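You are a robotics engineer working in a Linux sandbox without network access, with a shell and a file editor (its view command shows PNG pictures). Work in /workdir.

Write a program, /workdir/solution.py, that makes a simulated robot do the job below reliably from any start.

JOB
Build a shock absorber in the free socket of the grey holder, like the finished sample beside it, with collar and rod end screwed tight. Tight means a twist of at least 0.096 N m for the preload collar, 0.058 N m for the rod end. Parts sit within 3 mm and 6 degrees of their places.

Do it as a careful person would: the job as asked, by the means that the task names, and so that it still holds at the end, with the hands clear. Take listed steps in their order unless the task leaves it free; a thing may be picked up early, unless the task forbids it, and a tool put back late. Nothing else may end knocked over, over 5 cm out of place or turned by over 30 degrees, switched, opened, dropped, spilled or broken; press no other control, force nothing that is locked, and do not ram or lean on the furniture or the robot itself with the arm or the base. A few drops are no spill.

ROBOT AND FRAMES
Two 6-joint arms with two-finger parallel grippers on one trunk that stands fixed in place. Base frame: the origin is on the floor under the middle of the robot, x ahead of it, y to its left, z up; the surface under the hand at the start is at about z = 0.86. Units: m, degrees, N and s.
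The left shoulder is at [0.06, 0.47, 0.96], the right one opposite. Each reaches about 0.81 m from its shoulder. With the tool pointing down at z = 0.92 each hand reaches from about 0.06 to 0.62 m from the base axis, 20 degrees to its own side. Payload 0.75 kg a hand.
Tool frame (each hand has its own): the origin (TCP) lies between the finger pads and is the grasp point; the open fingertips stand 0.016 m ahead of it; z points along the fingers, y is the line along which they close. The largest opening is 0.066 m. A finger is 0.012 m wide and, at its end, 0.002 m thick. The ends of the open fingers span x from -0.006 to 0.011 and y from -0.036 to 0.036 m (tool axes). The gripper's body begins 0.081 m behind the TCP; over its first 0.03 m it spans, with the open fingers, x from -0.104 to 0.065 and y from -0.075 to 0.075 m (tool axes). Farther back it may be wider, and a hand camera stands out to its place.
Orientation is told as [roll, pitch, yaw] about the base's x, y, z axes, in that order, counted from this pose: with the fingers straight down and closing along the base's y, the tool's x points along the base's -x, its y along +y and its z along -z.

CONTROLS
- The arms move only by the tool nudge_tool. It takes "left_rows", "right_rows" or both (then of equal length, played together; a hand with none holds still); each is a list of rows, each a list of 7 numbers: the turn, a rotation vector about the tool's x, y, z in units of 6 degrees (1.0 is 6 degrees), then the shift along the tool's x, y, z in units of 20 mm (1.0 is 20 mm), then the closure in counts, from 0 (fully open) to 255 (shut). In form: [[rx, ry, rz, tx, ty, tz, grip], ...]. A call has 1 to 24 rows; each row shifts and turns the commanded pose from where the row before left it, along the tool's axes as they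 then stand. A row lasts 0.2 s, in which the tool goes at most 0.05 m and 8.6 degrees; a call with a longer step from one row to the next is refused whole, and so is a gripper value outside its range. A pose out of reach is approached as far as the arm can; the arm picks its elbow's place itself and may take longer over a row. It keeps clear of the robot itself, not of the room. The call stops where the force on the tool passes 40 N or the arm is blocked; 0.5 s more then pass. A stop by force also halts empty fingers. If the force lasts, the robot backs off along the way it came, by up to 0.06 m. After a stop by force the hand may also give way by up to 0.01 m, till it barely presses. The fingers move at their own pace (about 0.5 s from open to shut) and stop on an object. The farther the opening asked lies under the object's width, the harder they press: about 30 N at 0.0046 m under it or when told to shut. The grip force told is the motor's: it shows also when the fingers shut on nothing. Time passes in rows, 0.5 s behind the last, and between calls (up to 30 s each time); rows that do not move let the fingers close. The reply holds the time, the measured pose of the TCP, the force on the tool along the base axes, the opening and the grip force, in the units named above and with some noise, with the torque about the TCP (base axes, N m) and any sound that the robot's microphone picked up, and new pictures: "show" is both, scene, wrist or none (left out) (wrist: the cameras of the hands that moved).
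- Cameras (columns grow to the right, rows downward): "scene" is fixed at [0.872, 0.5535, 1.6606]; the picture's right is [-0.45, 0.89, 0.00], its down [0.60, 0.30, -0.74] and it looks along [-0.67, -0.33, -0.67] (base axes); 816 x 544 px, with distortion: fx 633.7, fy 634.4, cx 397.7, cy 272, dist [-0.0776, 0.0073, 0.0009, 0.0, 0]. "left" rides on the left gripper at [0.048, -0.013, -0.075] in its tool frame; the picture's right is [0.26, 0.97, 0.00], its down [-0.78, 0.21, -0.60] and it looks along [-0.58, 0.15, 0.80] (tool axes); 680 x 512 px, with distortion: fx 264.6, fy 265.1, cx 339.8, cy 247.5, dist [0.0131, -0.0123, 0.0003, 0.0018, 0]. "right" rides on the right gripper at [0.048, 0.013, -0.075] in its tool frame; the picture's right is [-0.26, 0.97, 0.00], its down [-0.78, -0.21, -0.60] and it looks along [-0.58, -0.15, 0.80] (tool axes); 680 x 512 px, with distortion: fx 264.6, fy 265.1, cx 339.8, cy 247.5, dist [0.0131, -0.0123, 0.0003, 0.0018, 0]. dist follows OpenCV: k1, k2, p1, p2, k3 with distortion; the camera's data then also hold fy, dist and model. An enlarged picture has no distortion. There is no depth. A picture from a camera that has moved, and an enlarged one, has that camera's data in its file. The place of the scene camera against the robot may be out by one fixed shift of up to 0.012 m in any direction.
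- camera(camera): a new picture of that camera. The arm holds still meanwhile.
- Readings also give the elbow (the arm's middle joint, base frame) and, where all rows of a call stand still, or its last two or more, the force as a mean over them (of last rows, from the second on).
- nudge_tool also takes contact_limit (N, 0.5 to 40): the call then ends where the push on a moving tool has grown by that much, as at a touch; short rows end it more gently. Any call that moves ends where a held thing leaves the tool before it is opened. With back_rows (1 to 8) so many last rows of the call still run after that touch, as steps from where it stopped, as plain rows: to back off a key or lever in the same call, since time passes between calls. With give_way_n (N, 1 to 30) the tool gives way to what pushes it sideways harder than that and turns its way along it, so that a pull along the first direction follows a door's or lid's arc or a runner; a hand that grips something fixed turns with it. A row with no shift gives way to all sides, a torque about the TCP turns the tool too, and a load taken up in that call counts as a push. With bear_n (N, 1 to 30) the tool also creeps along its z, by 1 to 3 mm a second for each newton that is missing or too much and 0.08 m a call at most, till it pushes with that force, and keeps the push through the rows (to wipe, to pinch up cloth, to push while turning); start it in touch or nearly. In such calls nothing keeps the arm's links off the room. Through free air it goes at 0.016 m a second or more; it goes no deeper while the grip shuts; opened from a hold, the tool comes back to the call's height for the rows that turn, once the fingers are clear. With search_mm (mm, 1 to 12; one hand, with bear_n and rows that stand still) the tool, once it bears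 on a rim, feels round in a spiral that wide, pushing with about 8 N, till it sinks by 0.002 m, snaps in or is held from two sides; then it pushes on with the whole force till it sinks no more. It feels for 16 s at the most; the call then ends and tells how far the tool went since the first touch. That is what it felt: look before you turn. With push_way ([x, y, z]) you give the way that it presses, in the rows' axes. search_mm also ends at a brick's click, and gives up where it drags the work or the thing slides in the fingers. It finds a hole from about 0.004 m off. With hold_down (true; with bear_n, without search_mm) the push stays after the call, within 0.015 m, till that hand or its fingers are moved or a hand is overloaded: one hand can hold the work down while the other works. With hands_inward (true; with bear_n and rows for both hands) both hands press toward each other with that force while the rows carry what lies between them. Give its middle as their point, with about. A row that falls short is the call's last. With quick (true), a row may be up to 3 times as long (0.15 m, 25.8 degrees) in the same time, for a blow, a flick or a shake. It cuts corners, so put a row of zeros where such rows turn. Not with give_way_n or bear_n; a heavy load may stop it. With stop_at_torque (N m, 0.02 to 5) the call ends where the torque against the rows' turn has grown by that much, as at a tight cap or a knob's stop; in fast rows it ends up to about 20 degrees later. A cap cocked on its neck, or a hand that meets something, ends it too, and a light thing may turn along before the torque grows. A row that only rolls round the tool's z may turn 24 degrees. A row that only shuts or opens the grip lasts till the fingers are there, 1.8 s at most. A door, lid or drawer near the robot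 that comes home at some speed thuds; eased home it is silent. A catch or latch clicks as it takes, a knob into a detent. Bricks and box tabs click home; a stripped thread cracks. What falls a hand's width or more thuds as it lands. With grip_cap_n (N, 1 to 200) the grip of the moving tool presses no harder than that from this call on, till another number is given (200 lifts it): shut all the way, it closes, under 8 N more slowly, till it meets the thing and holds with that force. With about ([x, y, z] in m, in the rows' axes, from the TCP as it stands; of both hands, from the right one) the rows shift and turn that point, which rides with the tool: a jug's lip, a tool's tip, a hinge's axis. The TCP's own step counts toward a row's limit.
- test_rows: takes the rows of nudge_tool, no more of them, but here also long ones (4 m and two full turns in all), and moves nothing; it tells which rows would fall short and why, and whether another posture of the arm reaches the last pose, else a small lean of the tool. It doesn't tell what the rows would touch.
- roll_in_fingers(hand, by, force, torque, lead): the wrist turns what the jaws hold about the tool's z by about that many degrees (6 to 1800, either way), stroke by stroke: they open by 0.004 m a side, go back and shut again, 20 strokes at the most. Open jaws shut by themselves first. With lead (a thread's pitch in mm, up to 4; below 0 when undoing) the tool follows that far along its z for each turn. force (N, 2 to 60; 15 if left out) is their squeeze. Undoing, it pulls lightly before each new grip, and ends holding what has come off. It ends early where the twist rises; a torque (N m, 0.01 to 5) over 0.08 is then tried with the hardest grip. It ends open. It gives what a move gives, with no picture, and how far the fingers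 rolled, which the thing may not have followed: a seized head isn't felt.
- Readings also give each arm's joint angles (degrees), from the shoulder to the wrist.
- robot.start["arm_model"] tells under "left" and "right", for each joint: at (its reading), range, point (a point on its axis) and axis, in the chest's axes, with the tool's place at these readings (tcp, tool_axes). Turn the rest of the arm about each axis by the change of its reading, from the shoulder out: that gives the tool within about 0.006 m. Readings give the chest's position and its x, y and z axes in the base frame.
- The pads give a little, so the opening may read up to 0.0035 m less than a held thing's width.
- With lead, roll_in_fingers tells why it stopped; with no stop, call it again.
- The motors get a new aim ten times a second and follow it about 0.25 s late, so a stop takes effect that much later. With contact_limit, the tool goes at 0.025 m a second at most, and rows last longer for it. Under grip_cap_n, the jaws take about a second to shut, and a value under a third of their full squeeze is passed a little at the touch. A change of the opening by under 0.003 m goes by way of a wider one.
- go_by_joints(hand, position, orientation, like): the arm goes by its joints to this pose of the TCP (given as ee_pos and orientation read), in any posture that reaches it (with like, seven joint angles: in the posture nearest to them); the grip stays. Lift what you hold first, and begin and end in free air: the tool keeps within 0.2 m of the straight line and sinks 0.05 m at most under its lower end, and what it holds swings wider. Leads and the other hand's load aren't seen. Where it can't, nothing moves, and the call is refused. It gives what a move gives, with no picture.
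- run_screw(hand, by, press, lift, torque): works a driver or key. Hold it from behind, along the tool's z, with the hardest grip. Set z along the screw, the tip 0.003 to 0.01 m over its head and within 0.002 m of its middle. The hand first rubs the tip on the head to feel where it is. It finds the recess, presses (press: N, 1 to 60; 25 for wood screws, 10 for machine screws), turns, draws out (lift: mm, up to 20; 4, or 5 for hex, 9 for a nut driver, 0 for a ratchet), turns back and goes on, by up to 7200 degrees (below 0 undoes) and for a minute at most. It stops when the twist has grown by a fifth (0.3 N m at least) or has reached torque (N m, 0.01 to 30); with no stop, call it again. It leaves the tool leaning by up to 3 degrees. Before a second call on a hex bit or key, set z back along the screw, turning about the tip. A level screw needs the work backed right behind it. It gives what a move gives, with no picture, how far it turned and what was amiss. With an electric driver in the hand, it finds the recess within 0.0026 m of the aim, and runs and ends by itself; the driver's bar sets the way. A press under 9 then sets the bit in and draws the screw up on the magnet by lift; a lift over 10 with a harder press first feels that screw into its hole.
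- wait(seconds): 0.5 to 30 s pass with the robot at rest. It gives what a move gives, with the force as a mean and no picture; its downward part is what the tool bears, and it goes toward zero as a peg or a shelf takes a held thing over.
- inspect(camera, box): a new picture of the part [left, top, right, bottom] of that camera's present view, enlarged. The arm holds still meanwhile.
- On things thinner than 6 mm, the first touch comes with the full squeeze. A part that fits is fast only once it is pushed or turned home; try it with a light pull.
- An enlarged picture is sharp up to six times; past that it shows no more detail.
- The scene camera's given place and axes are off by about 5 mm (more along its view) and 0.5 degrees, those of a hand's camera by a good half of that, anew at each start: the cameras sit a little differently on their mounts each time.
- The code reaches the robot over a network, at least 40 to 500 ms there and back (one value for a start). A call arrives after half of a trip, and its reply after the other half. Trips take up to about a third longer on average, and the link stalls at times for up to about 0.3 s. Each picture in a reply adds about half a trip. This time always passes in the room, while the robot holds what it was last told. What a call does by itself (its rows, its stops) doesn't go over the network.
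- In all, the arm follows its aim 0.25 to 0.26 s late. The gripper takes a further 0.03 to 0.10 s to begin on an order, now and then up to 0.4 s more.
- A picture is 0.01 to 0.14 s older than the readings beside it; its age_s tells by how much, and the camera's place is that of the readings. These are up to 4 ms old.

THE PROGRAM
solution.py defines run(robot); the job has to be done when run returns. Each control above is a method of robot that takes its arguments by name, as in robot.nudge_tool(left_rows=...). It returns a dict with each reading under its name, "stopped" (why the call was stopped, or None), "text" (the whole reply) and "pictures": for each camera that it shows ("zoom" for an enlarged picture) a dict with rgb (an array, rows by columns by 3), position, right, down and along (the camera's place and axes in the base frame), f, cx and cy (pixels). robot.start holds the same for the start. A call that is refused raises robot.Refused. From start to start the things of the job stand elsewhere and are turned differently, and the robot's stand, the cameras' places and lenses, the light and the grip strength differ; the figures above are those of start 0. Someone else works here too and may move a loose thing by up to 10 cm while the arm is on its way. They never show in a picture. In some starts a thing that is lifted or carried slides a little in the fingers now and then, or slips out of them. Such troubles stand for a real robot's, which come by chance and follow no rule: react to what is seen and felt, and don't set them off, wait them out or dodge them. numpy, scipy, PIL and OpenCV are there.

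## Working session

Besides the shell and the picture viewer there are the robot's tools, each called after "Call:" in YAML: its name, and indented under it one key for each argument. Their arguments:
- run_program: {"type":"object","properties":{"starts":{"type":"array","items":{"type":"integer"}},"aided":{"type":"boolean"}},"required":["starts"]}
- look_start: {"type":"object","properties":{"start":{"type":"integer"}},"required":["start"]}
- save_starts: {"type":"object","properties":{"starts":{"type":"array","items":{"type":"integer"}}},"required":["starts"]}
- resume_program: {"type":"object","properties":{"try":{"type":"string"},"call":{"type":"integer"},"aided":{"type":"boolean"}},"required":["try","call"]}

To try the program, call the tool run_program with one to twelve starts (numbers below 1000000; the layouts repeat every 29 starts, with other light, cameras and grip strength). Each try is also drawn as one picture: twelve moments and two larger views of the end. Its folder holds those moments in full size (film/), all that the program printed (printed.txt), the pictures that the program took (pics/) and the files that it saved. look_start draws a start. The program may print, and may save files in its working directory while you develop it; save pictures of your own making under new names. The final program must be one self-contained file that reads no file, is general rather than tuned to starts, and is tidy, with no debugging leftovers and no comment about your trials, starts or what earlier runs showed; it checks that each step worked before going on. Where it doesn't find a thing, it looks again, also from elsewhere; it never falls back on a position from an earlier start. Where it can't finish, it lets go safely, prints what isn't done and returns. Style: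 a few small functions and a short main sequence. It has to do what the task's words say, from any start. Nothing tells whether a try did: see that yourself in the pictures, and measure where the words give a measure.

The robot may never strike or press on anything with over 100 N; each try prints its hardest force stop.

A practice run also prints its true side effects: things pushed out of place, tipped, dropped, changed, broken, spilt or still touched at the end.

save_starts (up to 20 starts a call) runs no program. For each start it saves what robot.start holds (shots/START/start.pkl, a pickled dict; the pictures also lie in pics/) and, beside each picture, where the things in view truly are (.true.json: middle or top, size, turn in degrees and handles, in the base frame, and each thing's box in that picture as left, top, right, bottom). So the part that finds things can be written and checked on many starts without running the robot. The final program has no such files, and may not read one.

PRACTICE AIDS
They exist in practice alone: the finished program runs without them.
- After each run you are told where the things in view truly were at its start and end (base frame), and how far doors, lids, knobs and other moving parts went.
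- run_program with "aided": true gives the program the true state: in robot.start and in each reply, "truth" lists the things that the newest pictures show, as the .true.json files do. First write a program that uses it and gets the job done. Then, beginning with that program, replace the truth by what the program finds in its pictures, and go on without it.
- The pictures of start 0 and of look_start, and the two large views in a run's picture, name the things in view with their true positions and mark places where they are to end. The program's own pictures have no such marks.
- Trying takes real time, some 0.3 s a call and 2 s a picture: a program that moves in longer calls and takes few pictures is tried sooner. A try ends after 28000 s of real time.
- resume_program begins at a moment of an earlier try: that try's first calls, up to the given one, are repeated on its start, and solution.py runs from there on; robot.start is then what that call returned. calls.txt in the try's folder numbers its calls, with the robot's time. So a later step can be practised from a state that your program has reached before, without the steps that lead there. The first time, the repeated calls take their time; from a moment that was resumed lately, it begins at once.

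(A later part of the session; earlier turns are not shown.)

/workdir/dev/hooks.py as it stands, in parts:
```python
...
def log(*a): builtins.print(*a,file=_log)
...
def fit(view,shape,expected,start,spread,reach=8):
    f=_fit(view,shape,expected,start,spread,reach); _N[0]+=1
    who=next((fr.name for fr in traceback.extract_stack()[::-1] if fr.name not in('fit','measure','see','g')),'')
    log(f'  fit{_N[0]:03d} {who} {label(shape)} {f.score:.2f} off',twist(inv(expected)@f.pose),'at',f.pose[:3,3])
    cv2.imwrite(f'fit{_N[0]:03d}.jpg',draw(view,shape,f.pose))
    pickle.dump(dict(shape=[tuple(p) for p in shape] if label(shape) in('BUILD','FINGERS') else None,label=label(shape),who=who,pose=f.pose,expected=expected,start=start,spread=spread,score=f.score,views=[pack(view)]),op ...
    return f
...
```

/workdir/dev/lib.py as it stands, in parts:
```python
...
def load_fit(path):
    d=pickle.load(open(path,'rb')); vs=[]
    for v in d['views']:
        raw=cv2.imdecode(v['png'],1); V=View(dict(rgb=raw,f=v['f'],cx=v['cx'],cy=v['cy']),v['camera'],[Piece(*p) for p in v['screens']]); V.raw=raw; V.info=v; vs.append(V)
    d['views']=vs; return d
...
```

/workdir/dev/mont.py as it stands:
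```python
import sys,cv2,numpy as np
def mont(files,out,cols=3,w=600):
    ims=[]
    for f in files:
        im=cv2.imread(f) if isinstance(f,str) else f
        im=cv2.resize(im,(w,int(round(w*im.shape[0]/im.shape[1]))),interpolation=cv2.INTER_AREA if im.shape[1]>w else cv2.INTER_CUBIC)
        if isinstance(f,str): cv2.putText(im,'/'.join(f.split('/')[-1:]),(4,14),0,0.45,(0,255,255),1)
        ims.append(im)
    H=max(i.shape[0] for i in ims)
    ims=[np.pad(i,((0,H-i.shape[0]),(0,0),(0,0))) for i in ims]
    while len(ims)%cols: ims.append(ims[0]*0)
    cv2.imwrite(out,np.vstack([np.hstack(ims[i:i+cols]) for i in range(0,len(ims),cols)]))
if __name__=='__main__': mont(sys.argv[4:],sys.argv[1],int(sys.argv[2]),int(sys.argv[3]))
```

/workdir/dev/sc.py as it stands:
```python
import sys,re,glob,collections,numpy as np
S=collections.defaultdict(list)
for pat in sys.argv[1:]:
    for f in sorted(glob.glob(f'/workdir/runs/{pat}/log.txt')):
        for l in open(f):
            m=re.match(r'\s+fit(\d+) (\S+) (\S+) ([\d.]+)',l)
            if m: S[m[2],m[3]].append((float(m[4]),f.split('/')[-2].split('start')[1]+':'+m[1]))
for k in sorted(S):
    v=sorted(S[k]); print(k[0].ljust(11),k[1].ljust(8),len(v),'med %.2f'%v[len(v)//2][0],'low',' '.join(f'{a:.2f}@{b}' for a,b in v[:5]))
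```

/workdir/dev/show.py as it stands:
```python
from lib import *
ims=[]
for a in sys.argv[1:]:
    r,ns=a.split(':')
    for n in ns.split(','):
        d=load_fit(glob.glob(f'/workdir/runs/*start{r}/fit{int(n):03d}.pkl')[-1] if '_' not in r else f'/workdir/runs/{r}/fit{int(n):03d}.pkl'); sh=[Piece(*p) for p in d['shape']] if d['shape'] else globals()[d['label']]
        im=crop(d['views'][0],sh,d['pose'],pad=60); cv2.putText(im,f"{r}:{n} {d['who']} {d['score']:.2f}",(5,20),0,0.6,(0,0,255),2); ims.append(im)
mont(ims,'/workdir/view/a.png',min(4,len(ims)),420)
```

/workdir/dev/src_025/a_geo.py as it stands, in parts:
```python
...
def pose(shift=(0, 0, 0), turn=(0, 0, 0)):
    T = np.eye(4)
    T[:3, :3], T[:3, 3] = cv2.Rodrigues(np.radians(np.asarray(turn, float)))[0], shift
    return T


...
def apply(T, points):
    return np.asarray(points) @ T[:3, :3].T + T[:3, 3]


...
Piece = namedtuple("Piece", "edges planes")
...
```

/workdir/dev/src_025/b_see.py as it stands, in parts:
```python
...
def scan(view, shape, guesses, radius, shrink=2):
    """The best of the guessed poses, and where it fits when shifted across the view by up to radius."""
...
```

```bash
cd /workdir; f=runs/028_start149/log.txt; n=$(grep -n "TROUBLE" $f | head -1 | cut -d: -f1); sed -n "$((n-7)),$((n+1))p" $f | cut -c1-150; grep "find_axis\|TROUBLE\|saved" $f | cut -c1-110 | awk 'NR>3' | head -60
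```

```text
plan_way --- preload collar left lean 50 take -20 put -75 margin 8 ()
route 18 rows least room 19 ends 16 19
travel err [0.8 3.  0. ] l n=83 t=115 corner [ -55.9 -137.    38. ] F [-4.0, 11.7, 0.1] open 66.0 q [ 70  54  45 -48  54  70]
  fit032 find COLLAR 0.77 off [-1.9 -0.1 -1.4 -0.1 -0.   1.7] at [ -42.7 -146.    -1.4]
  fit033 find COLLAR 0.94 off [-0.5  0.3  0.1 -0.   0.1  0.6] at [ -43.2 -145.7   -1.3]
sink True err [-0.2  0.4  0.1] l n=90 t=121 corner [ -43.  -145.5    1.8] F [1.0, -1.3, 2.1] open 48.1 q [ 69  60  41 -51  52  72]
settle err [-0.2  0.4  0.1]
!! TROUBLE in check : the preload collar is not in the hand
route 23 rows least room 20 ends 13 63
!! TROUBLE in check : the preload collar is not in the hand
!! TROUBLE in find : the preload collar is not where it was seen
  fit054 find_axis BUILD 0.82 off [-0.9  1.3  0.9  0.4  0.3 -1.4] at [-0.9  1.3  0.9]
  fit056 find_axis BUILD 0.60 off [ 1.7 -0.9  0.1 -0.7 -0.6  0.2] at [0.8 0.4 1. ]
  fit059 find_axis BUILD 0.75 off [-0.1  0.1  0.7  0.3  0.2 -0.3] at [-0.1  0.1  0.7]
  fit061 find_axis BUILD 0.62 off [ 2.6  2.   0.4 -0.7  0.1 -0.3] at [2.5 2.1 1.1]
!! TROUBLE in seated : the build leans in its socket
  fit063 find_axis BUILD 0.68 off [ 0.4 -0.4  0.4 -0.1 -0.   0.4] at [ 0.4 -0.4  0.4]
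  fit065 find_axis BUILD 0.71 off [ 1.  -0.1 -0.2 -0.2 -0.3 -0.2] at [ 1.  -0.1 -0.2]
  fit068 find_axis BUILD 0.75 off [-0.1  0.2  0.7  0.4  0.3  0. ] at [-0.1  0.2  0.7]
  fit070 find_axis BUILD 0.76 off [ 2.9  3.3  0.8 -0.7 -0.2  0.1] at [2.8 3.5 1.5]
!! TROUBLE in seated : the build leans in its socket
  fit072 find_axis BUILD 0.71 off [ 0.5 -0.5  0.1 -0.3 -0.1  0.8] at [ 0.5 -0.5  0.1]
  fit074 find_axis BUILD 0.72 off [ 1.4 -0.1 -0.2 -0.2 -0.4  0.6] at [ 1.4 -0.1 -0.2]
  fit077 find_axis BUILD 0.74 off [ 0.   0.   0.9  0.   0.1 -0.1] at [0.  0.  0.9]
  fit079 find_axis BUILD 0.71 off [ 3.4  2.9  0.7 -0.5  0.1 -0.3] at [3.4 3.  1.6]
!! TROUBLE in seated : the build leans in its socket
  fit081 find_axis BUILD 0.70 off [ 0.4 -0.8  0.3 -0.3 -0.1  0.5] at [ 0.4 -0.8  0.3]
  fit083 find_axis BUILD 0.84 off [ 0.8  0.6  0.2  0.1 -0.3  0.6] at [0.8 0.6 0.2]
  fit086 find_axis BUILD 0.74 off [-0.1 -0.1  0.7  0.4  0.2 -0.1] at [-0.1 -0.1  0.7]
  fit088 find_axis BUILD 0.69 off [ 2.4  2.1  0.3 -0.7  0.  -0.5] at [2.3 2.  1. ]
  fit090 find_axis BUILD 0.80 off [ 0.9  1.8  0.5 -0.1 -0.2  0.2] at [3.2 3.8 1.5]
!! TROUBLE in seated : the build leans in its socket
  fit092 find_axis BUILD 0.71 off [ 0.5 -0.8 -0.1 -0.4 -0.3 -0. ] at [ 0.5 -0.8 -0.1]
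  fit094 find_axis BUILD 0.79 off [ 0.8 -0.7 -0.3 -0.2 -0.   0.3] at [ 0.8 -0.7 -0.3]
  fit097 find_axis BUILD 0.78 off [-0.1  0.1  0.6  0.4  0.3  0.2] at [-0.1  0.1  0.6]
  fit099 find_axis BUILD 0.80 off [ 0.4  1.3  0.1 -0.7 -0.2  0.7] at [0.3 1.3 0.7]
  fit101 find_axis BUILD 0.78 off [-1.2 -2.1 -0.4  0.2 -0.4 -0.1] at [-0.8 -0.7  0.4]
== saved before_stop at call 369 real 918 cpu 54
  fit109 find_axis BUILD 0.80 off [-0.7  1.   0.9 -0.3 -0.4 -0.4] at [-0.7  1.   0.9]
  fit111 find_axis BUILD 0.75 off [ 0.6 -0.5 -0.1  0.3  0.4 -0. ] at [-0.1  0.5  0.8]
== saved before_spring at call 404 real 984 cpu 58
  fit120 find_axis BUILD 0.64 off [ 0.2 -0.1  0.5 -0.5 -0.4 -0. ] at [ 0.2 -0.1  0.5]
  fit122 find_axis BUILD 0.53 off [0.1 0.1 0.9 0.4 0.4 0. ] at [0.3 0.  1.4]
== saved before_cup at call 447 real 1061 cpu 63
  fit130 find_axis BUILD 0.63 off [-0.1  0.5 -0.1 -0.2 -0.1 -0.1] at [-0.1  0.5 -0.1]
  fit132 find_axis BUILD 0.53 off [ 0.2 -0.1 -0.2  0.   0.2  0.2] at [ 0.1  0.4 -0.3]
== saved before_end at call 478 real 1121 cpu 67
  fit140 find_axis BUILD 0.56 off [ 0.4  0.4  0.6 -0.2 -0.3  0.1] at [0.4 0.4 0.6]
  fit142 find_axis BUILD 0.52 off [ 0.2  0.3 -0.2  0.2 -0.2  0.2] at [0.6 0.7 0.4]
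  fit145 find_axis BUILD 0.57 off [ 0.6 -0.2 -0.2 -0.3 -0.4  0.2] at [ 0.6 -0.2 -0.2]
  fit147 find_axis BUILD 0.32 off [ 0.7 -2.  -0.4 -0.3  0.7 -0. ] at [ 1.3 -2.1 -0.6]
  fit148 find_axis BUILD 0.53 off [ 2.3  3.5  0.1 -0.3  0.  -0.1] at [ 2.8  3.3 -0.1]
!! TROUBLE in seated : the build leans in its socket
  fit150 find_axis BUILD 0.49 off [ 0.3  0.   0.4 -0.6 -0.7  0.2] at [0.3 0.  0.4]
  fit152 find_axis BUILD 0.57 off [ 0.7  0.6  0.4  0.1 -0.2 -0. ] at [0.7 0.6 0.4]
  fit155 find_axis BUILD 0.59 off [ 0.5 -0.3 -0.  -0.4 -0.5 -0.2] at [ 0.5 -0.3 -0. ]
  fit157 find_axis BUILD 0.29 off [ 0.7  0.3 -0.4  0.5  0.7  0.2] at [ 1.2 -0.  -0.4]
  fit158 find_axis BUILD 0.47 off [ 2.4  3.3 -0.  -0.6 -0.   0.2] at [ 2.9  3.  -0.1]
!! TROUBLE in seated : the build leans in its socket
  fit160 find_axis BUILD 0.50 off [ 0.3 -0.   0.3 -0.7 -0.8  0.1] at [ 0.3 -0.   0.3]
  fit162 find_axis BUILD 0.61 off [ 1.   0.1 -0.1 -0.3 -0.5  0.7] at [ 1.   0.1 -0.1]
  fit165 find_axis BUILD 0.57 off [ 0.1  0.1  0.1 -0.6 -0.5 -0. ] at [0.1 0.1 0.1]
  fit167 find_axis BUILD 0.32 off [ 0.3  0.2 -0.7 -1.4  1.2  0.1] at [ 0.4  0.3 -0.5]
  fit168 find_axis BUILD 0.51 off [ 2.6  3.5  0.1 -0.4  0.2 -0.1] at [2.7 3.6 0.3]
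!! TROUBLE in seated : the build leans in its socket
  fit170 find_axis BUILD 0.52 off [ 0.4 -0.1  0.2 -0.6 -0.6 -0.1] at [ 0.4 -0.1  0.2]
  fit172 find_axis BUILD 0.59 off [ 0.5  0.   0.  -0.3 -0.3 -0.1] at [0.5 0.  0. ]
  fit175 find_axis BUILD 0.57 off [ 0.4 -0.2 -0.  -0.5 -0.4 -0.1] at [ 0.4 -0.2 -0. ]
  fit177 find_axis BUILD 0.27 off [ 1.  -0.1  0.1 -0.5  0.6  0.1] at [ 1.4 -0.3  0.1]
```

```bash
cd /workdir; cat > dev/tq.py <<'EOF'
import sys,re,glob
for pat in sys.argv[1:]:
  for f in sorted(glob.glob(f'/workdir/runs/{pat}/log.txt')):
    part=None; out={}; grips=[]
    for l in open(f):
        if l.startswith('== saved'): part=l.split()[2][7:]
        m=re.match(r'torque mean (\S+) open (\S+) grip (\S+)',l)
        if m: out.setdefault(part,[]).append(f"{float(m[1])*100:.0f}"+(f"/{float(m[2]):.0f}" if part=='end' else '')); grips.append(float(m[3]))
        m=re.match(r'turn (\S+)>(\S+) (STUCK)?.*idle (\S+)',l)
        if m and out.get(part) and out[part][-1][-1] not in '|S': out[part].append('S' if m[3] else '|'); idle=m[4]
    if grips: print(f.split('/')[-2][-3:],'F%.0f'%sorted(grips)[len(grips)//2],' '.join(f"{k[0].upper()}: "+' '.join(v[-16:]) for k,v in out.items()))
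EOF
python3 dev/tq.py '025_*' '028_*' | cut -c1-230
```

```text
116 F33 C: 25 S 18 S 20 S E: 2/6 7/6 13/6 S 18/12 S 17/12 S
117 F33 C: 13 25 S 29 S 33 S E: -3/12 | 10/6 S 5/12 | 7/6 S 8/6 S
118 F33 C: 26 S 16 S 15 S E: -4/6 | 1/12 | 2/6 9/6 S -1/4 | 13/12 S 8/12 S
127 F20 C: 10 11 | 6 | 15 S 13 S 8 | 15 S E: 5/12 | 11/6 S 11/7 S 16/10 S
128 F33 C: 17 S 15 S 18 S E: 0/12 | -2/12 | 4/6 | 10/12 S 4/12 8/12 S
135 F33 C: 27 S 31 S 19 S E: | -2/6 | 4/6 | 4/6 | 0/12 1/12 | 6/6 S 10/6 S 11/6 S
136 F33 C: 13 | 21 S 18 S 20 S E: | 3/12 1/12 2/12 | 13/6 S 12/6 S 8/5 | 7/7 | 8/13 13/6 S
138 F33 C: 23 S 23 S 24 S E: 6/12 4/12 8/12 | 11/6 S 14/6 S 20/6 S
t89 F24 C: 10 | 11 | 10 | 7 | 15 S 12 20 S 12 19 S E: 5/12 | 13/6 S 5/6 6/6 | 10/13 S 10/12 S
141 F33 C: 22 S 33 S E: | 8/12 | 1/12 | 6/6 | 2/12 | 0/6 7/6 | 15/12 S 17/12 S
142 F33 C: S 15 S 34 S 12 | 36 S 7 4 | 10 | 20 S E: 2/12 | 8/6 S 6/6 7/6 | 11/12 S 5/12 | 10/12 S
143 F21 C: 11 | 13 S 11 17 S E: 12/11 | 9/11 | 10/12 12/10 10/12 | 11/10 | 12/10 15/10 S 11/10 8/12 12/10
144 F25 C: 2 | 16 S 14 S E: -2/12 | -2/6 | 1/12 6/12 | 4/6 6/6 13/6 S 14/14 S
145 F27 C: 7 | 8 20 S 7 24 S E: 2/6 | 2/6 | 1/6 | 9/12 S 5/6 | 3/6 7/6 12/6 S 9/12 S
149 F33 C: 18 S 17 S E: 9/6 | 6/12 9/12 19/13 S 25/6 S 31/6 S
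150 F30 C: 16 S 19 S E: -0/12 | 7/6 | 5/12 5/12 14/12 S 14/7 S
151 F31 C: 22 S 21 S E: 8/6 | 4/12 4/12 11/12 S 16/6 S
157 F24 C: 10 | 9 | 3 | 23 S 20 S E: 0/12 | 3/12 7/12 15/12 S 11/6 S
169 F33 C: 8 22 S 20 S 21 S 22 S 16 21 S 25 S 27 S E: -10/6 | -5/12 | 6/12 4/12 13/12 | 16/6 S 8/6 12/6 |
```

```bash
cd /workdir; f=runs/028_start169/log.txt; n=$(grep -n "TROUBLE" $f | head -1 | cut -d: -f1); sed -n "$((n-12)),\$p" $f | grep -v "^route\|^learn\|seated [RC]\|sight\|>>\|^travel\|plan_str" | cut -c1-125 | head -40
```

```text
seated preload collar [ 0.3 -0.4 36.9 -0.8 -0.5  2.3]
torque mean 0.21 open 18.0 grip 32.5
turn 0>-67 STUCK tq [0.27, 0.04, 0.2] idle 0.00 off [ 1.8 -2.9  2.8]
  fit098 find_axis BUILD 0.63 off [ 0.1  0.  -0.  -0.2 -0.2  0.1] at [-0.8  2.  -1.6]
seated preload collar [ 0.3 -0.4 36.9 -0.4 -0.3  1.4]
torque mean 0.22 open 18.1 grip 33.6
turn 0>-67 STUCK tq [0.2, 0.01, 0.22] idle 0.01 off [ 1.6 -1.9  0.9]
  fit100 find_axis BUILD 0.63 off [ 0.1 -0.   0.1 -0.1  0.   0.3] at [-0.7  2.  -1.5]
seated preload collar [ 0.3 -0.4 36.8 -0.5 -0.3  1.8]
!! TROUBLE in send : stopped in row 6 (left hand): the held thing left the tool; the commanded pose is now the measured one
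  fit103 find_axis BUILD 0.77 off [ 0.8  0.8  0.  -0.2  0.1  0. ] at [0.8 0.8 0. ]
seated preload collar [-0.4 -0.5 34.5 -0.1  0.2 -1.7]
  fit106 find_axis BUILD 0.83 off [-0.4  0.1  0.5  0.4  0.4 -0.1] at [-0.4  0.1  0.5]
seated preload collar [-0.1  0.3 34.5 -0.  -0.1  3.2]
torque mean 0.16 open 18.2 grip 32.6
torque mean 0.21 open 18.1 grip 32.3
turn 0>-100 STUCK tq [0.01, 0.21, 0.19] idle 0.02 off [ 1.  -0.2  2.6]
  fit108 find_axis BUILD 0.80 off [ 2.2  2.8  1.1 -1.1 -0.6  0.5] at [1.8 2.9 1.6]
!! TROUBLE in seated : the build leans in its socket
  fit110 find_axis BUILD 0.71 off [-0.2 -0.   0.3 -0.5 -0.2  0.1] at [-0.2 -0.   0.3]
  fit112 find_axis BUILD 0.77 off [ 1.2  0.1 -0.1 -0.1 -0.3  1.1] at [ 1.2  0.1 -0.1]
seated preload collar [-0.4 -0.  34.3  0.   0.6  2.3]
  fit115 find_axis BUILD 0.83 off [-0.2 -0.   0.4  0.2  0.4  0.1] at [-0.2 -0.   0.4]
seated preload collar [-0.4  0.2 34.6 -0.   0.   2.6]
!! TROUBLE in send : stopped in row 5 (left hand): the force on the tool passed its limit at 43 N (the readings are from afte
  fit118 find_axis BUILD 0.54 off [ 0.9 -0.1 -0.  -0.3 -0.2  1.2] at [ 0.9 -0.1 -0. ]
seated preload collar [-0.3  0.1 34.3  0.5  0.6 -2.6]
  fit121 find_axis BUILD 0.83 off [-0.2  0.2  0.5  0.3  0.5  0.2] at [-0.2  0.2  0.5]
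seated preload collar [ 0.   0.1 34.3 -0.1 -0.1  3.5]
torque mean 0.25 open 18.2 grip 33.4
turn 0>-67 STUCK tq [0.02, -0.08, 0.24] idle 0.02 off [ 3.4 -1.   5.9]
  fit123 find_axis BUILD 0.83 off [-0.3  2.4  0.5  1.   0.5  0.1] at [-0.5  2.6  1. ]
seated preload collar [ 0.2 -0.2 34.5 -1.1 -0.7  3.1]
torque mean 0.27 open 18.2 grip 32.9
turn 0>-67 STUCK tq [0.24, -0.01, 0.29] idle 0.02 off [ 1.1 -2.   1.1]
  fit125 find_axis BUILD 0.86 off [-0.3  0.1  0.  -0.3 -0.2  0. ] at [-0.8  2.7  1.1]
seated preload collar [ 0.5 -0.6 34.5 -0.8 -0.5  2.9]
== saved before_stop at call 621 real 1426 cpu 44
plan_way --- bump stop left lean 35 take -55 put -45 margin 17 ()
  fit127 find STOP 0.97 off [ 0.8 -2.5  1.2 -0.2 -0.1 -0.8] at [-87.  229.6   1.2]
```

```bash
cd /workdir; f=runs/028_start169/log.txt; n=$(grep -n "plan_strokes" $f | head -1 | cut -d: -f1); sed -n "$n,+60p" $f | grep -v "^route\|seated COL\|>>" | cut -c1-135; grep "^learn left" $f | tail -1
```

```text
plan_strokes left (40, np.int64(0), np.int64(-100))
travel err [-1.3  1.8 -1.2] l n=134 t=226 corner [-27.9  32.2  58.6] F [-5.1, 4.8, 0.4] open 44.4 q [ 43  27  83   9  30 -16]
  fit043 sight HOLDER 0.72 off [-0.   0.3 -0.8 -0.1 -0.  -0. ] at [-0.   0.3 -0.8]
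learn left offsets [-0.   0.3 -0.6  0.9  0.9  2.2] origin [516.6  18.7 861.7   0.1   0.7  -0.3]
  fit044 find_axis BUILD 0.84 off [-0.2  0.6  0.3  0.4  0.5  0.2] at [-0.2  0.6  0.3]
seated preload collar [-0.2  0.  38.4 -0.3 -0.3  2.3]
turn 0>-100  tq [-0.04, -0.07, -0.01] idle 0.00 off [ 1.1  0.5 -0.7]
turn 0>-100  tq [-0.05, -0.07, -0.03] idle -0.03 off [0.8 0.1 0. ]
turn 0>-100  tq [-0.09, -0.02, 0.01] idle -0.03 off [ 0.7  0.7 -2.1]
  fit046 find_axis BUILD 0.51 off [ 1.3 -0.2 -1.  -0.9 -0.2 -0.6] at [ 1.   0.5 -0.7]
seated preload collar [ 0.4  2.5 39.3  0.1 -0.2  1.4]
turn 0>-100  tq [-0.07, -0.04, -0.15] idle -0.04 off [-0.7  0.5 -1.2]
turn 0>-100  tq [-0.03, 0.01, -0.06] idle -0.04 off [0.6 0.4 1.2]
turn 0>-100  tq [-0.08, -0.06, -0.12] idle -0.04 off [ 0.4  0.1 -0.4]
  fit048 find_axis BUILD 0.56 off [ 0.2 -0.  -0.2 -0.4 -0.1 -0.2] at [ 1.3  0.4 -0.9]
seated preload collar [ 0.7  2.4 38.5  0.6 -0.   2.4]
turn 0>-100  tq [-0.04, -0.06, -0.08] idle -0.05 off [1.3 1.  1.3]
turn 0>-100  tq [-0.1, -0.08, -0.11] idle -0.06 off [ 0.2  0.6 -0. ]
turn 0>-100  tq [-0.09, -0.01, -0.06] idle -0.06 off [ 0.4  1.2 -0.6]
  fit050 find_axis BUILD 0.49 off [ 0.8  0.8 -0.1  0.4 -0.5 -0.1] at [ 2.1  1.2 -1. ]
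seated preload collar [-0.2  3.  38.2  0.6  0.1  2.5]
turn 0>-100  tq [-0.02, -0.01, -0.01] idle -0.05 off [0.8 0.6 0.9]
turn 0>-100  tq [-0.07, -0.09, -0.11] idle -0.06 off [ 0.4  0.7 -0.8]
turn 0>-100  tq [-0.12, 0.02, -0.09] idle -0.06 off [1.9 0.1 1. ]
  fit052 find_axis BUILD 0.50 off [-0.1  2.  -0.1  0.8  0.1 -0.4] at [ 2.1  3.2 -1.1]
seated preload collar [-0.1  1.6 37.5  0.4  0.4 -0.6]
turn 0>-100  tq [-0.1, -0.08, -0.11] idle -0.06 off [1.2 0.9 0.9]
turn 0>-100  tq [-0.03, -0.07, -0.1] idle -0.06 off [ 0.1  1.5 -0.9]
torque mean 0.12 open 28.4 grip 32.8
turn 0>-67 STUCK tq [-0.1, -0.05, 0.06] idle -0.06 off [ 1.3 -1.8  0.6]
  fit054 find_axis BUILD 0.63 off [-2.3 -1.4 -0.2 -0.1  0.5  0.1] at [-0.3  1.9 -1.3]
seated preload collar [ 0.1 -0.2 36.8 -0.  -0.   3.1]
torque mean 0.20 open 18.1 grip 28.2
turn 0>-67 STUCK tq [0.06, 0.01, 0.14] idle -0.06 off [ 3.  -3.1  5.3]
  fit056 find_axis BUILD 0.67 off [-0.2 -0.5 -0.3 -0.1  0.   0. ] at [-0.5  1.4 -1.6]
seated preload collar [ 0.1 -0.  36.9 -0.  -0.  -4.2]
torque mean 0.23 open 18.1 grip 31.1
turn 0>-67 STUCK tq [0.14, -0.0, 0.21] idle -0.06 off [ 2.4 -2.3  2.4]
  fit058 find_axis BUILD 0.59 off [ 0.3 -0.2  0.3 -0.3 -0.1  0.2] at [-0.3  1.2 -1.3]
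seated preload collar [ 0.2 -0.1 36.8  0.2  0.1 -3.8]
torque mean 0.03 open 18.1 grip 32.8
torque mean 0.20 open 18.1 grip 32.9
turn 0>-67 STUCK tq [0.21, 0.07, 0.16] idle -0.05 off [ 2.2 -2.4  3.7]
  fit060 find_axis BUILD 0.59 off [ 0.2 -0.4 -0.2 -0.  -0.   0.4] at [-0.   0.8 -1.5]
seated preload collar [-0.2  0.4 36.7  0.2  0.1  2.5]
torque mean 0.07 open 18.1 grip 33.1
torque mean 0.25 open 18.2 grip 32.4
turn 0>-67 STUCK tq [0.16, 0.11, 0.22] idle -0.05 off [ 2.4 -2.2  3.1]
  fit062 find_axis BUILD 0.57 off [-0.1  0.6 -0.1  0.   0.  -0.2] at [-0.1  1.4 -1.6]
learn left offsets [-0.   0.5 -0.8  1.   0.9  2.3] origin [515.7  17.9 859.3   0.1   0.9   0. ]
```

```bash
cd /workdir; for d in runs/025_* runs/028_*; do awk -v n=${d: -3} '/== saved/{p=$3} /^turn/&&/STUCK/&&p=="before_collar"{split($2,a,">"); s=s" "(a[1]-a[2])} /torque mean/&&p=="before_collar"{o=o" "int($5)} END{if(s)print n,substr(s,1,40),"open",substr(o,1,40)}' $d/log.txt; done; grep -h "^plan_strokes" runs/028_*/log.txt | sed 's/np.int64//g' | sort | uniq -c | sort -rn | head -12
```

```text
116  67 33 33 open  28 28 28
117  60 30 30 open  28 28 28 28
118  105 35 35 open  28 28 28
127  65 65 65 open  28 28 28 28 28 28 28
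128  70 35 35 open  28 28 27
135  105 35 35 open  28 27 28
136  67 33 33 open  28 28 28 28
138  30 30 30 open  28 28 28
t89  70 70 70 open  28 28 28 28 28 28 28 28 28 28 28 28
141  105 35 open  28 28
142  105 105 105 35 35 open  28 28 28 28 28 27 28 26 28 28
143  35 70 open  29 28 28 29
144  28 28 open  28 28 28
145  63 63 open  28 28 28 28 28
149  63 32 open  28 28
150  32 32 open  28 28
151  32 32 open  28 28
157  105 35 open  28 28 28 28 27
169  67 67 67 67 67 67 67 67 67 67 67 67 67  open  28 18 18 18 18 18 18 18 18 17 18 17 18 
     31 plan_strokes left (35, (5), (-100))
      9 plan_strokes left (50, (5), (-95))
      7 plan_strokes left (45, (5), (-90))
      7 plan_strokes left (30, (-15), (-110))
      4 plan_strokes left (40, (0), (-100))
      4 plan_strokes left (35, (-5), (-110))
      3 plan_strokes right (35, (105), (0))
      3 plan_strokes left (45, (5), (-95))
      3 plan_strokes left (40, (5), (-100))
      1 plan_strokes right (35, (95), (-10))
      1 plan_strokes right (35, (100), (-5))
      1 plan_strokes left (45, (-10), (-95))
```

```bash
cd /workdir/dev; cat > t13.py <<'EOF'
from lib import *
import re
rng=np.random.default_rng(1)
items=[]
for run in sorted(glob.glob('/workdir/runs/028_*')):
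    for l in open(run+'/log.txt'):
        m=re.match(r'\s+fit(\d+) find_axis BUILD ([\d.]+)',l)
        if m: items.append((run,m[1],float(m[2])))
sel=[items[i] for i in rng.permutation(len(items))[:120]]
res={}
for run,n,s in sel:
    d=load_fit(f'{run}/fit{n}.pkl'); v=d['views'][0]; shape=[Piece(*p) for p in d['shape']]
    G=pose(rng.normal(0,1,3)*[2,2,1.2])@d['pose']
    for name,(rad,spread) in dict(old=(2,[1.2,1.2,.8,.7,.7,2]),r6=(6,[1.2,1.2,.8,.7,.7,2]),r6w=(6,[2.5,2.5,1.5,.7,.7,2]),r6ww=(6,[4,4,2,.7,.7,2])).items():
        f=fit(v,shape,*scan(v,shape,[G],rad),spread)
        res.setdefault(name,[]).append((f.score-s,norm(apply(f.pose,[0,0,100])-apply(d['pose'],[0,0,100])),f.score,run[-3:],n))
for k,r in res.items():
    a=np.array([x[:2] for x in r]); print(k,'worse>.08:',(a[:,0]<-.08).sum(),'better>.08',(a[:,0]>.08).sum(),'median move %.2f'%np.median(a[:,1]),'p90 %.2f'%np.percentile(a[:,1],90),[(x[3],x[4],round(x[2],2),round(x[1],1)) for x in r if x[0]<-.08][:6])
EOF
python3 t13.py 2>&1 | sed 's/np.float64//g'
```

```text
old worse>.08: 29 better>.08 2 median move 0.27 p90 3.61 [('150', '038', np.float32(0.25), (3.4)), ('151', '086', np.float32(0.41), (3.4)), ('151', '052', np.float32(0.4), (4.9)), ('143', '182', np.float32(0.27), (3.7)), ('150', '106', np.float32(0.32), (3.0)), ('142', '056', np.float32(0.75), (2.2))]
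r6 worse>.08: 4 better>.08 5 median move 0.19 p90 0.74 [('142', '056', np.float32(0.76), (2.2)), ('144', '046', np.float32(0.72), (0.5)), ('169', '115', np.float32(0.74), (1.5)), ('141', '052', np.float32(0.56), (2.5))]
r6w worse>.08: 3 better>.08 5 median move 0.07 p90 0.84 [('142', '056', np.float32(0.74), (1.5)), ('144', '046', np.float32(0.71), (0.8)), ('150', '085', np.float32(0.46), (1.2))]
r6ww worse>.08: 3 better>.08 5 median move 0.08 p90 0.63 [('142', '056', np.float32(0.75), (1.5)), ('144', '046', np.float32(0.73), (0.5)), ('150', '085', np.float32(0.42), (0.6))]
```

```bash
cd /workdir; python3 dev/sc.py '025_*' '028_*' | grep "^check\|^find \|^seated\|^survey" | cut -c1-150; grep -h -B3 "^check held" runs/02[58]_*/log.txt | grep "fit.* check" | awk '{s[$3]=s[$3]" "$4} END{for(k in s){n=split(s[k],a," "); c=0; for(i=1;i<=n;i++) if(a[i]<0.6)c++; print k,n,"below .6:",c}}'; ls -d runs/*start53
```

```text
check       BODY     81 med 0.78 low 0.59@89:031 0.64@151:031 0.64@89:032 0.65@138:029 0.65@138:033
check       COLLAR   85 med 0.76 low 0.16@162:037 0.30@162:034 0.30@162:038 0.31@162:040 0.54@162:035
check       CUP      76 med 0.83 low 0.69@151:082 0.74@151:083 0.74@151:085 0.74@151:087 0.75@142:095
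check       ROD_END  76 med 0.84 low 0.72@118:097 0.72@138:120 0.73@118:099 0.73@118:101 0.74@89:097
check       SPRING   89 med 0.70 low 0.38@142:080 0.46@142:082 0.50@142:079 0.50@149:118 0.52@145:077
check       STOP     78 med 0.90 low 0.81@135:064 0.81@135:069 0.82@149:106 0.83@135:065 0.83@135:067
find        BODY     58 med 0.68 low 0.23@133:157 0.25@133:178 0.27@133:094 0.27@133:116 0.29@133:137
find        COLLAR   54 med 0.74 low 0.00@145:030 0.05@149:040 0.08@145:031 0.08@149:041 0.19@162:042
find        CUP      40 med 0.77 low 0.00@142:088 0.00@142:089 0.61@142:093 0.62@151:080 0.62@151:081
find        ROD_END  44 med 0.81 low 0.32@128:157 0.38@128:156 0.38@128:209 0.39@128:162 0.41@128:208
find        SPRING   42 med 0.67 low 0.56@138:097 0.57@118:071 0.57@145:075 0.58@143:068 0.61@116:070
find        STOP     38 med 0.92 low 0.77@145:066 0.80@116:061 0.82@145:065 0.84@116:060 0.85@157:054
seated      BODY     38 med 0.60 low 0.11@152:336 0.14@152:126 0.15@152:091 0.15@152:197 0.16@152:196
seated      COLLAR   239 med 0.78 low 0.17@162:122 0.17@162:178 0.19@162:151 0.20@162:265 0.22@162:179
seated      CUP      19 med 0.82 low 0.70@151:089 0.70@89:094 0.71@157:086 0.73@142:102 0.75@128:088
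seated      ROD_END  291 med 0.87 low 0.26@128:125 0.38@128:199 0.40@128:252 0.65@128:248 0.65@169:194
seated      SPRING   19 med 0.76 low 0.66@89:084 0.68@138:106 0.70@151:079 0.71@142:087 0.74@135:081
seated      STOP     19 med 0.90 low 0.86@116:069 0.86@149:112 0.87@135:071 0.88@118:069 0.88@138:095
survey      BODY     308 med 0.22 low 0.09@133:089 0.09@133:152 0.10@152:061 0.10@152:119 0.10@152:157
survey      COLLAR   141 med 0.31 low 0.05@162:160 0.05@162:193 0.06@162:077 0.06@162:215 0.07@162:078
survey      CUP      42 med 0.63 low 0.13@127:021 0.13@127:022 0.18@151:019 0.19@151:018 0.20@162:208
survey      ROD_END  110 med 0.32 low 0.00@128:134 0.00@128:135 0.00@128:213 0.00@128:214 0.08@128:189
survey      SPRING   34 med 0.70 low 0.52@138:023 0.57@143:018 0.58@133:028 0.64@144:017 0.65@117:022
survey      STOP     34 med 0.80 low 0.53@144:016 0.63@145:034 0.75@128:019 0.76@117:021 0.76@157:016
BODY 81 below .6: 1
CUP 76 below .6: 0
SPRING 89 below .6: 13
COLLAR 85 below .6: 5
ROD_END 76 below .6: 0
STOP 78 below .6: 0
runs/021_start53
```

```bash
cd /workdir; grep -A3 " check SPRING 0.[345]" runs/028_start142/log.txt | cut -c1-120 | head -14; grep "check" runs/021_start53/log.txt | cut -c1-120 | head -24; cd dev; python3 show.py 028_start142:78,79,80,82 028_start149:33,39,40,44
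```

```text
  fit079 check SPRING 0.50 off [ 0.  -0.6  1.5 -0.6  0.2  2.5] at [-32.4  49.9 147. ]
  fit080 check SPRING 0.38 off [-0.8  3.8 -4.2  0.3 -0.1 10.5] at [-31.7  48.4 140.5]
check held [  35.5   -0.2   48.9 -102.7 -110.3   31.9] open 24.8
  fit081 sight HOLDER 0.62 off [-0.5  0.7  1.   0.2 -0.   0.1] at [-0.5  0.7  1. ]
learn left offsets [ 0.   0.2 -0.3 -7.2  0.2 -0.4] origin [443.4 -11.1 861.5  -0.1   0.5   2.1]
  fit082 check SPRING 0.46 off [ 0.2  0.3  0.1  0.  -0.1  0.2] at [  1.3   1.1 134. ]
  fit083 check SPRING 0.64 off [ 0.2  0.4 -7.6  0.1 -0.1 21.6] at [  1.2   1.1 126.2]
check held [  40.2   -0.    54.9 -124.3  -91.2   39.1] open 24.8
  fit084 find_axis BUILD 0.63 off [ 0.7  0.1  0.7 -0.5 -0.3  0. ] at [0.7 0.1 0.7]
```

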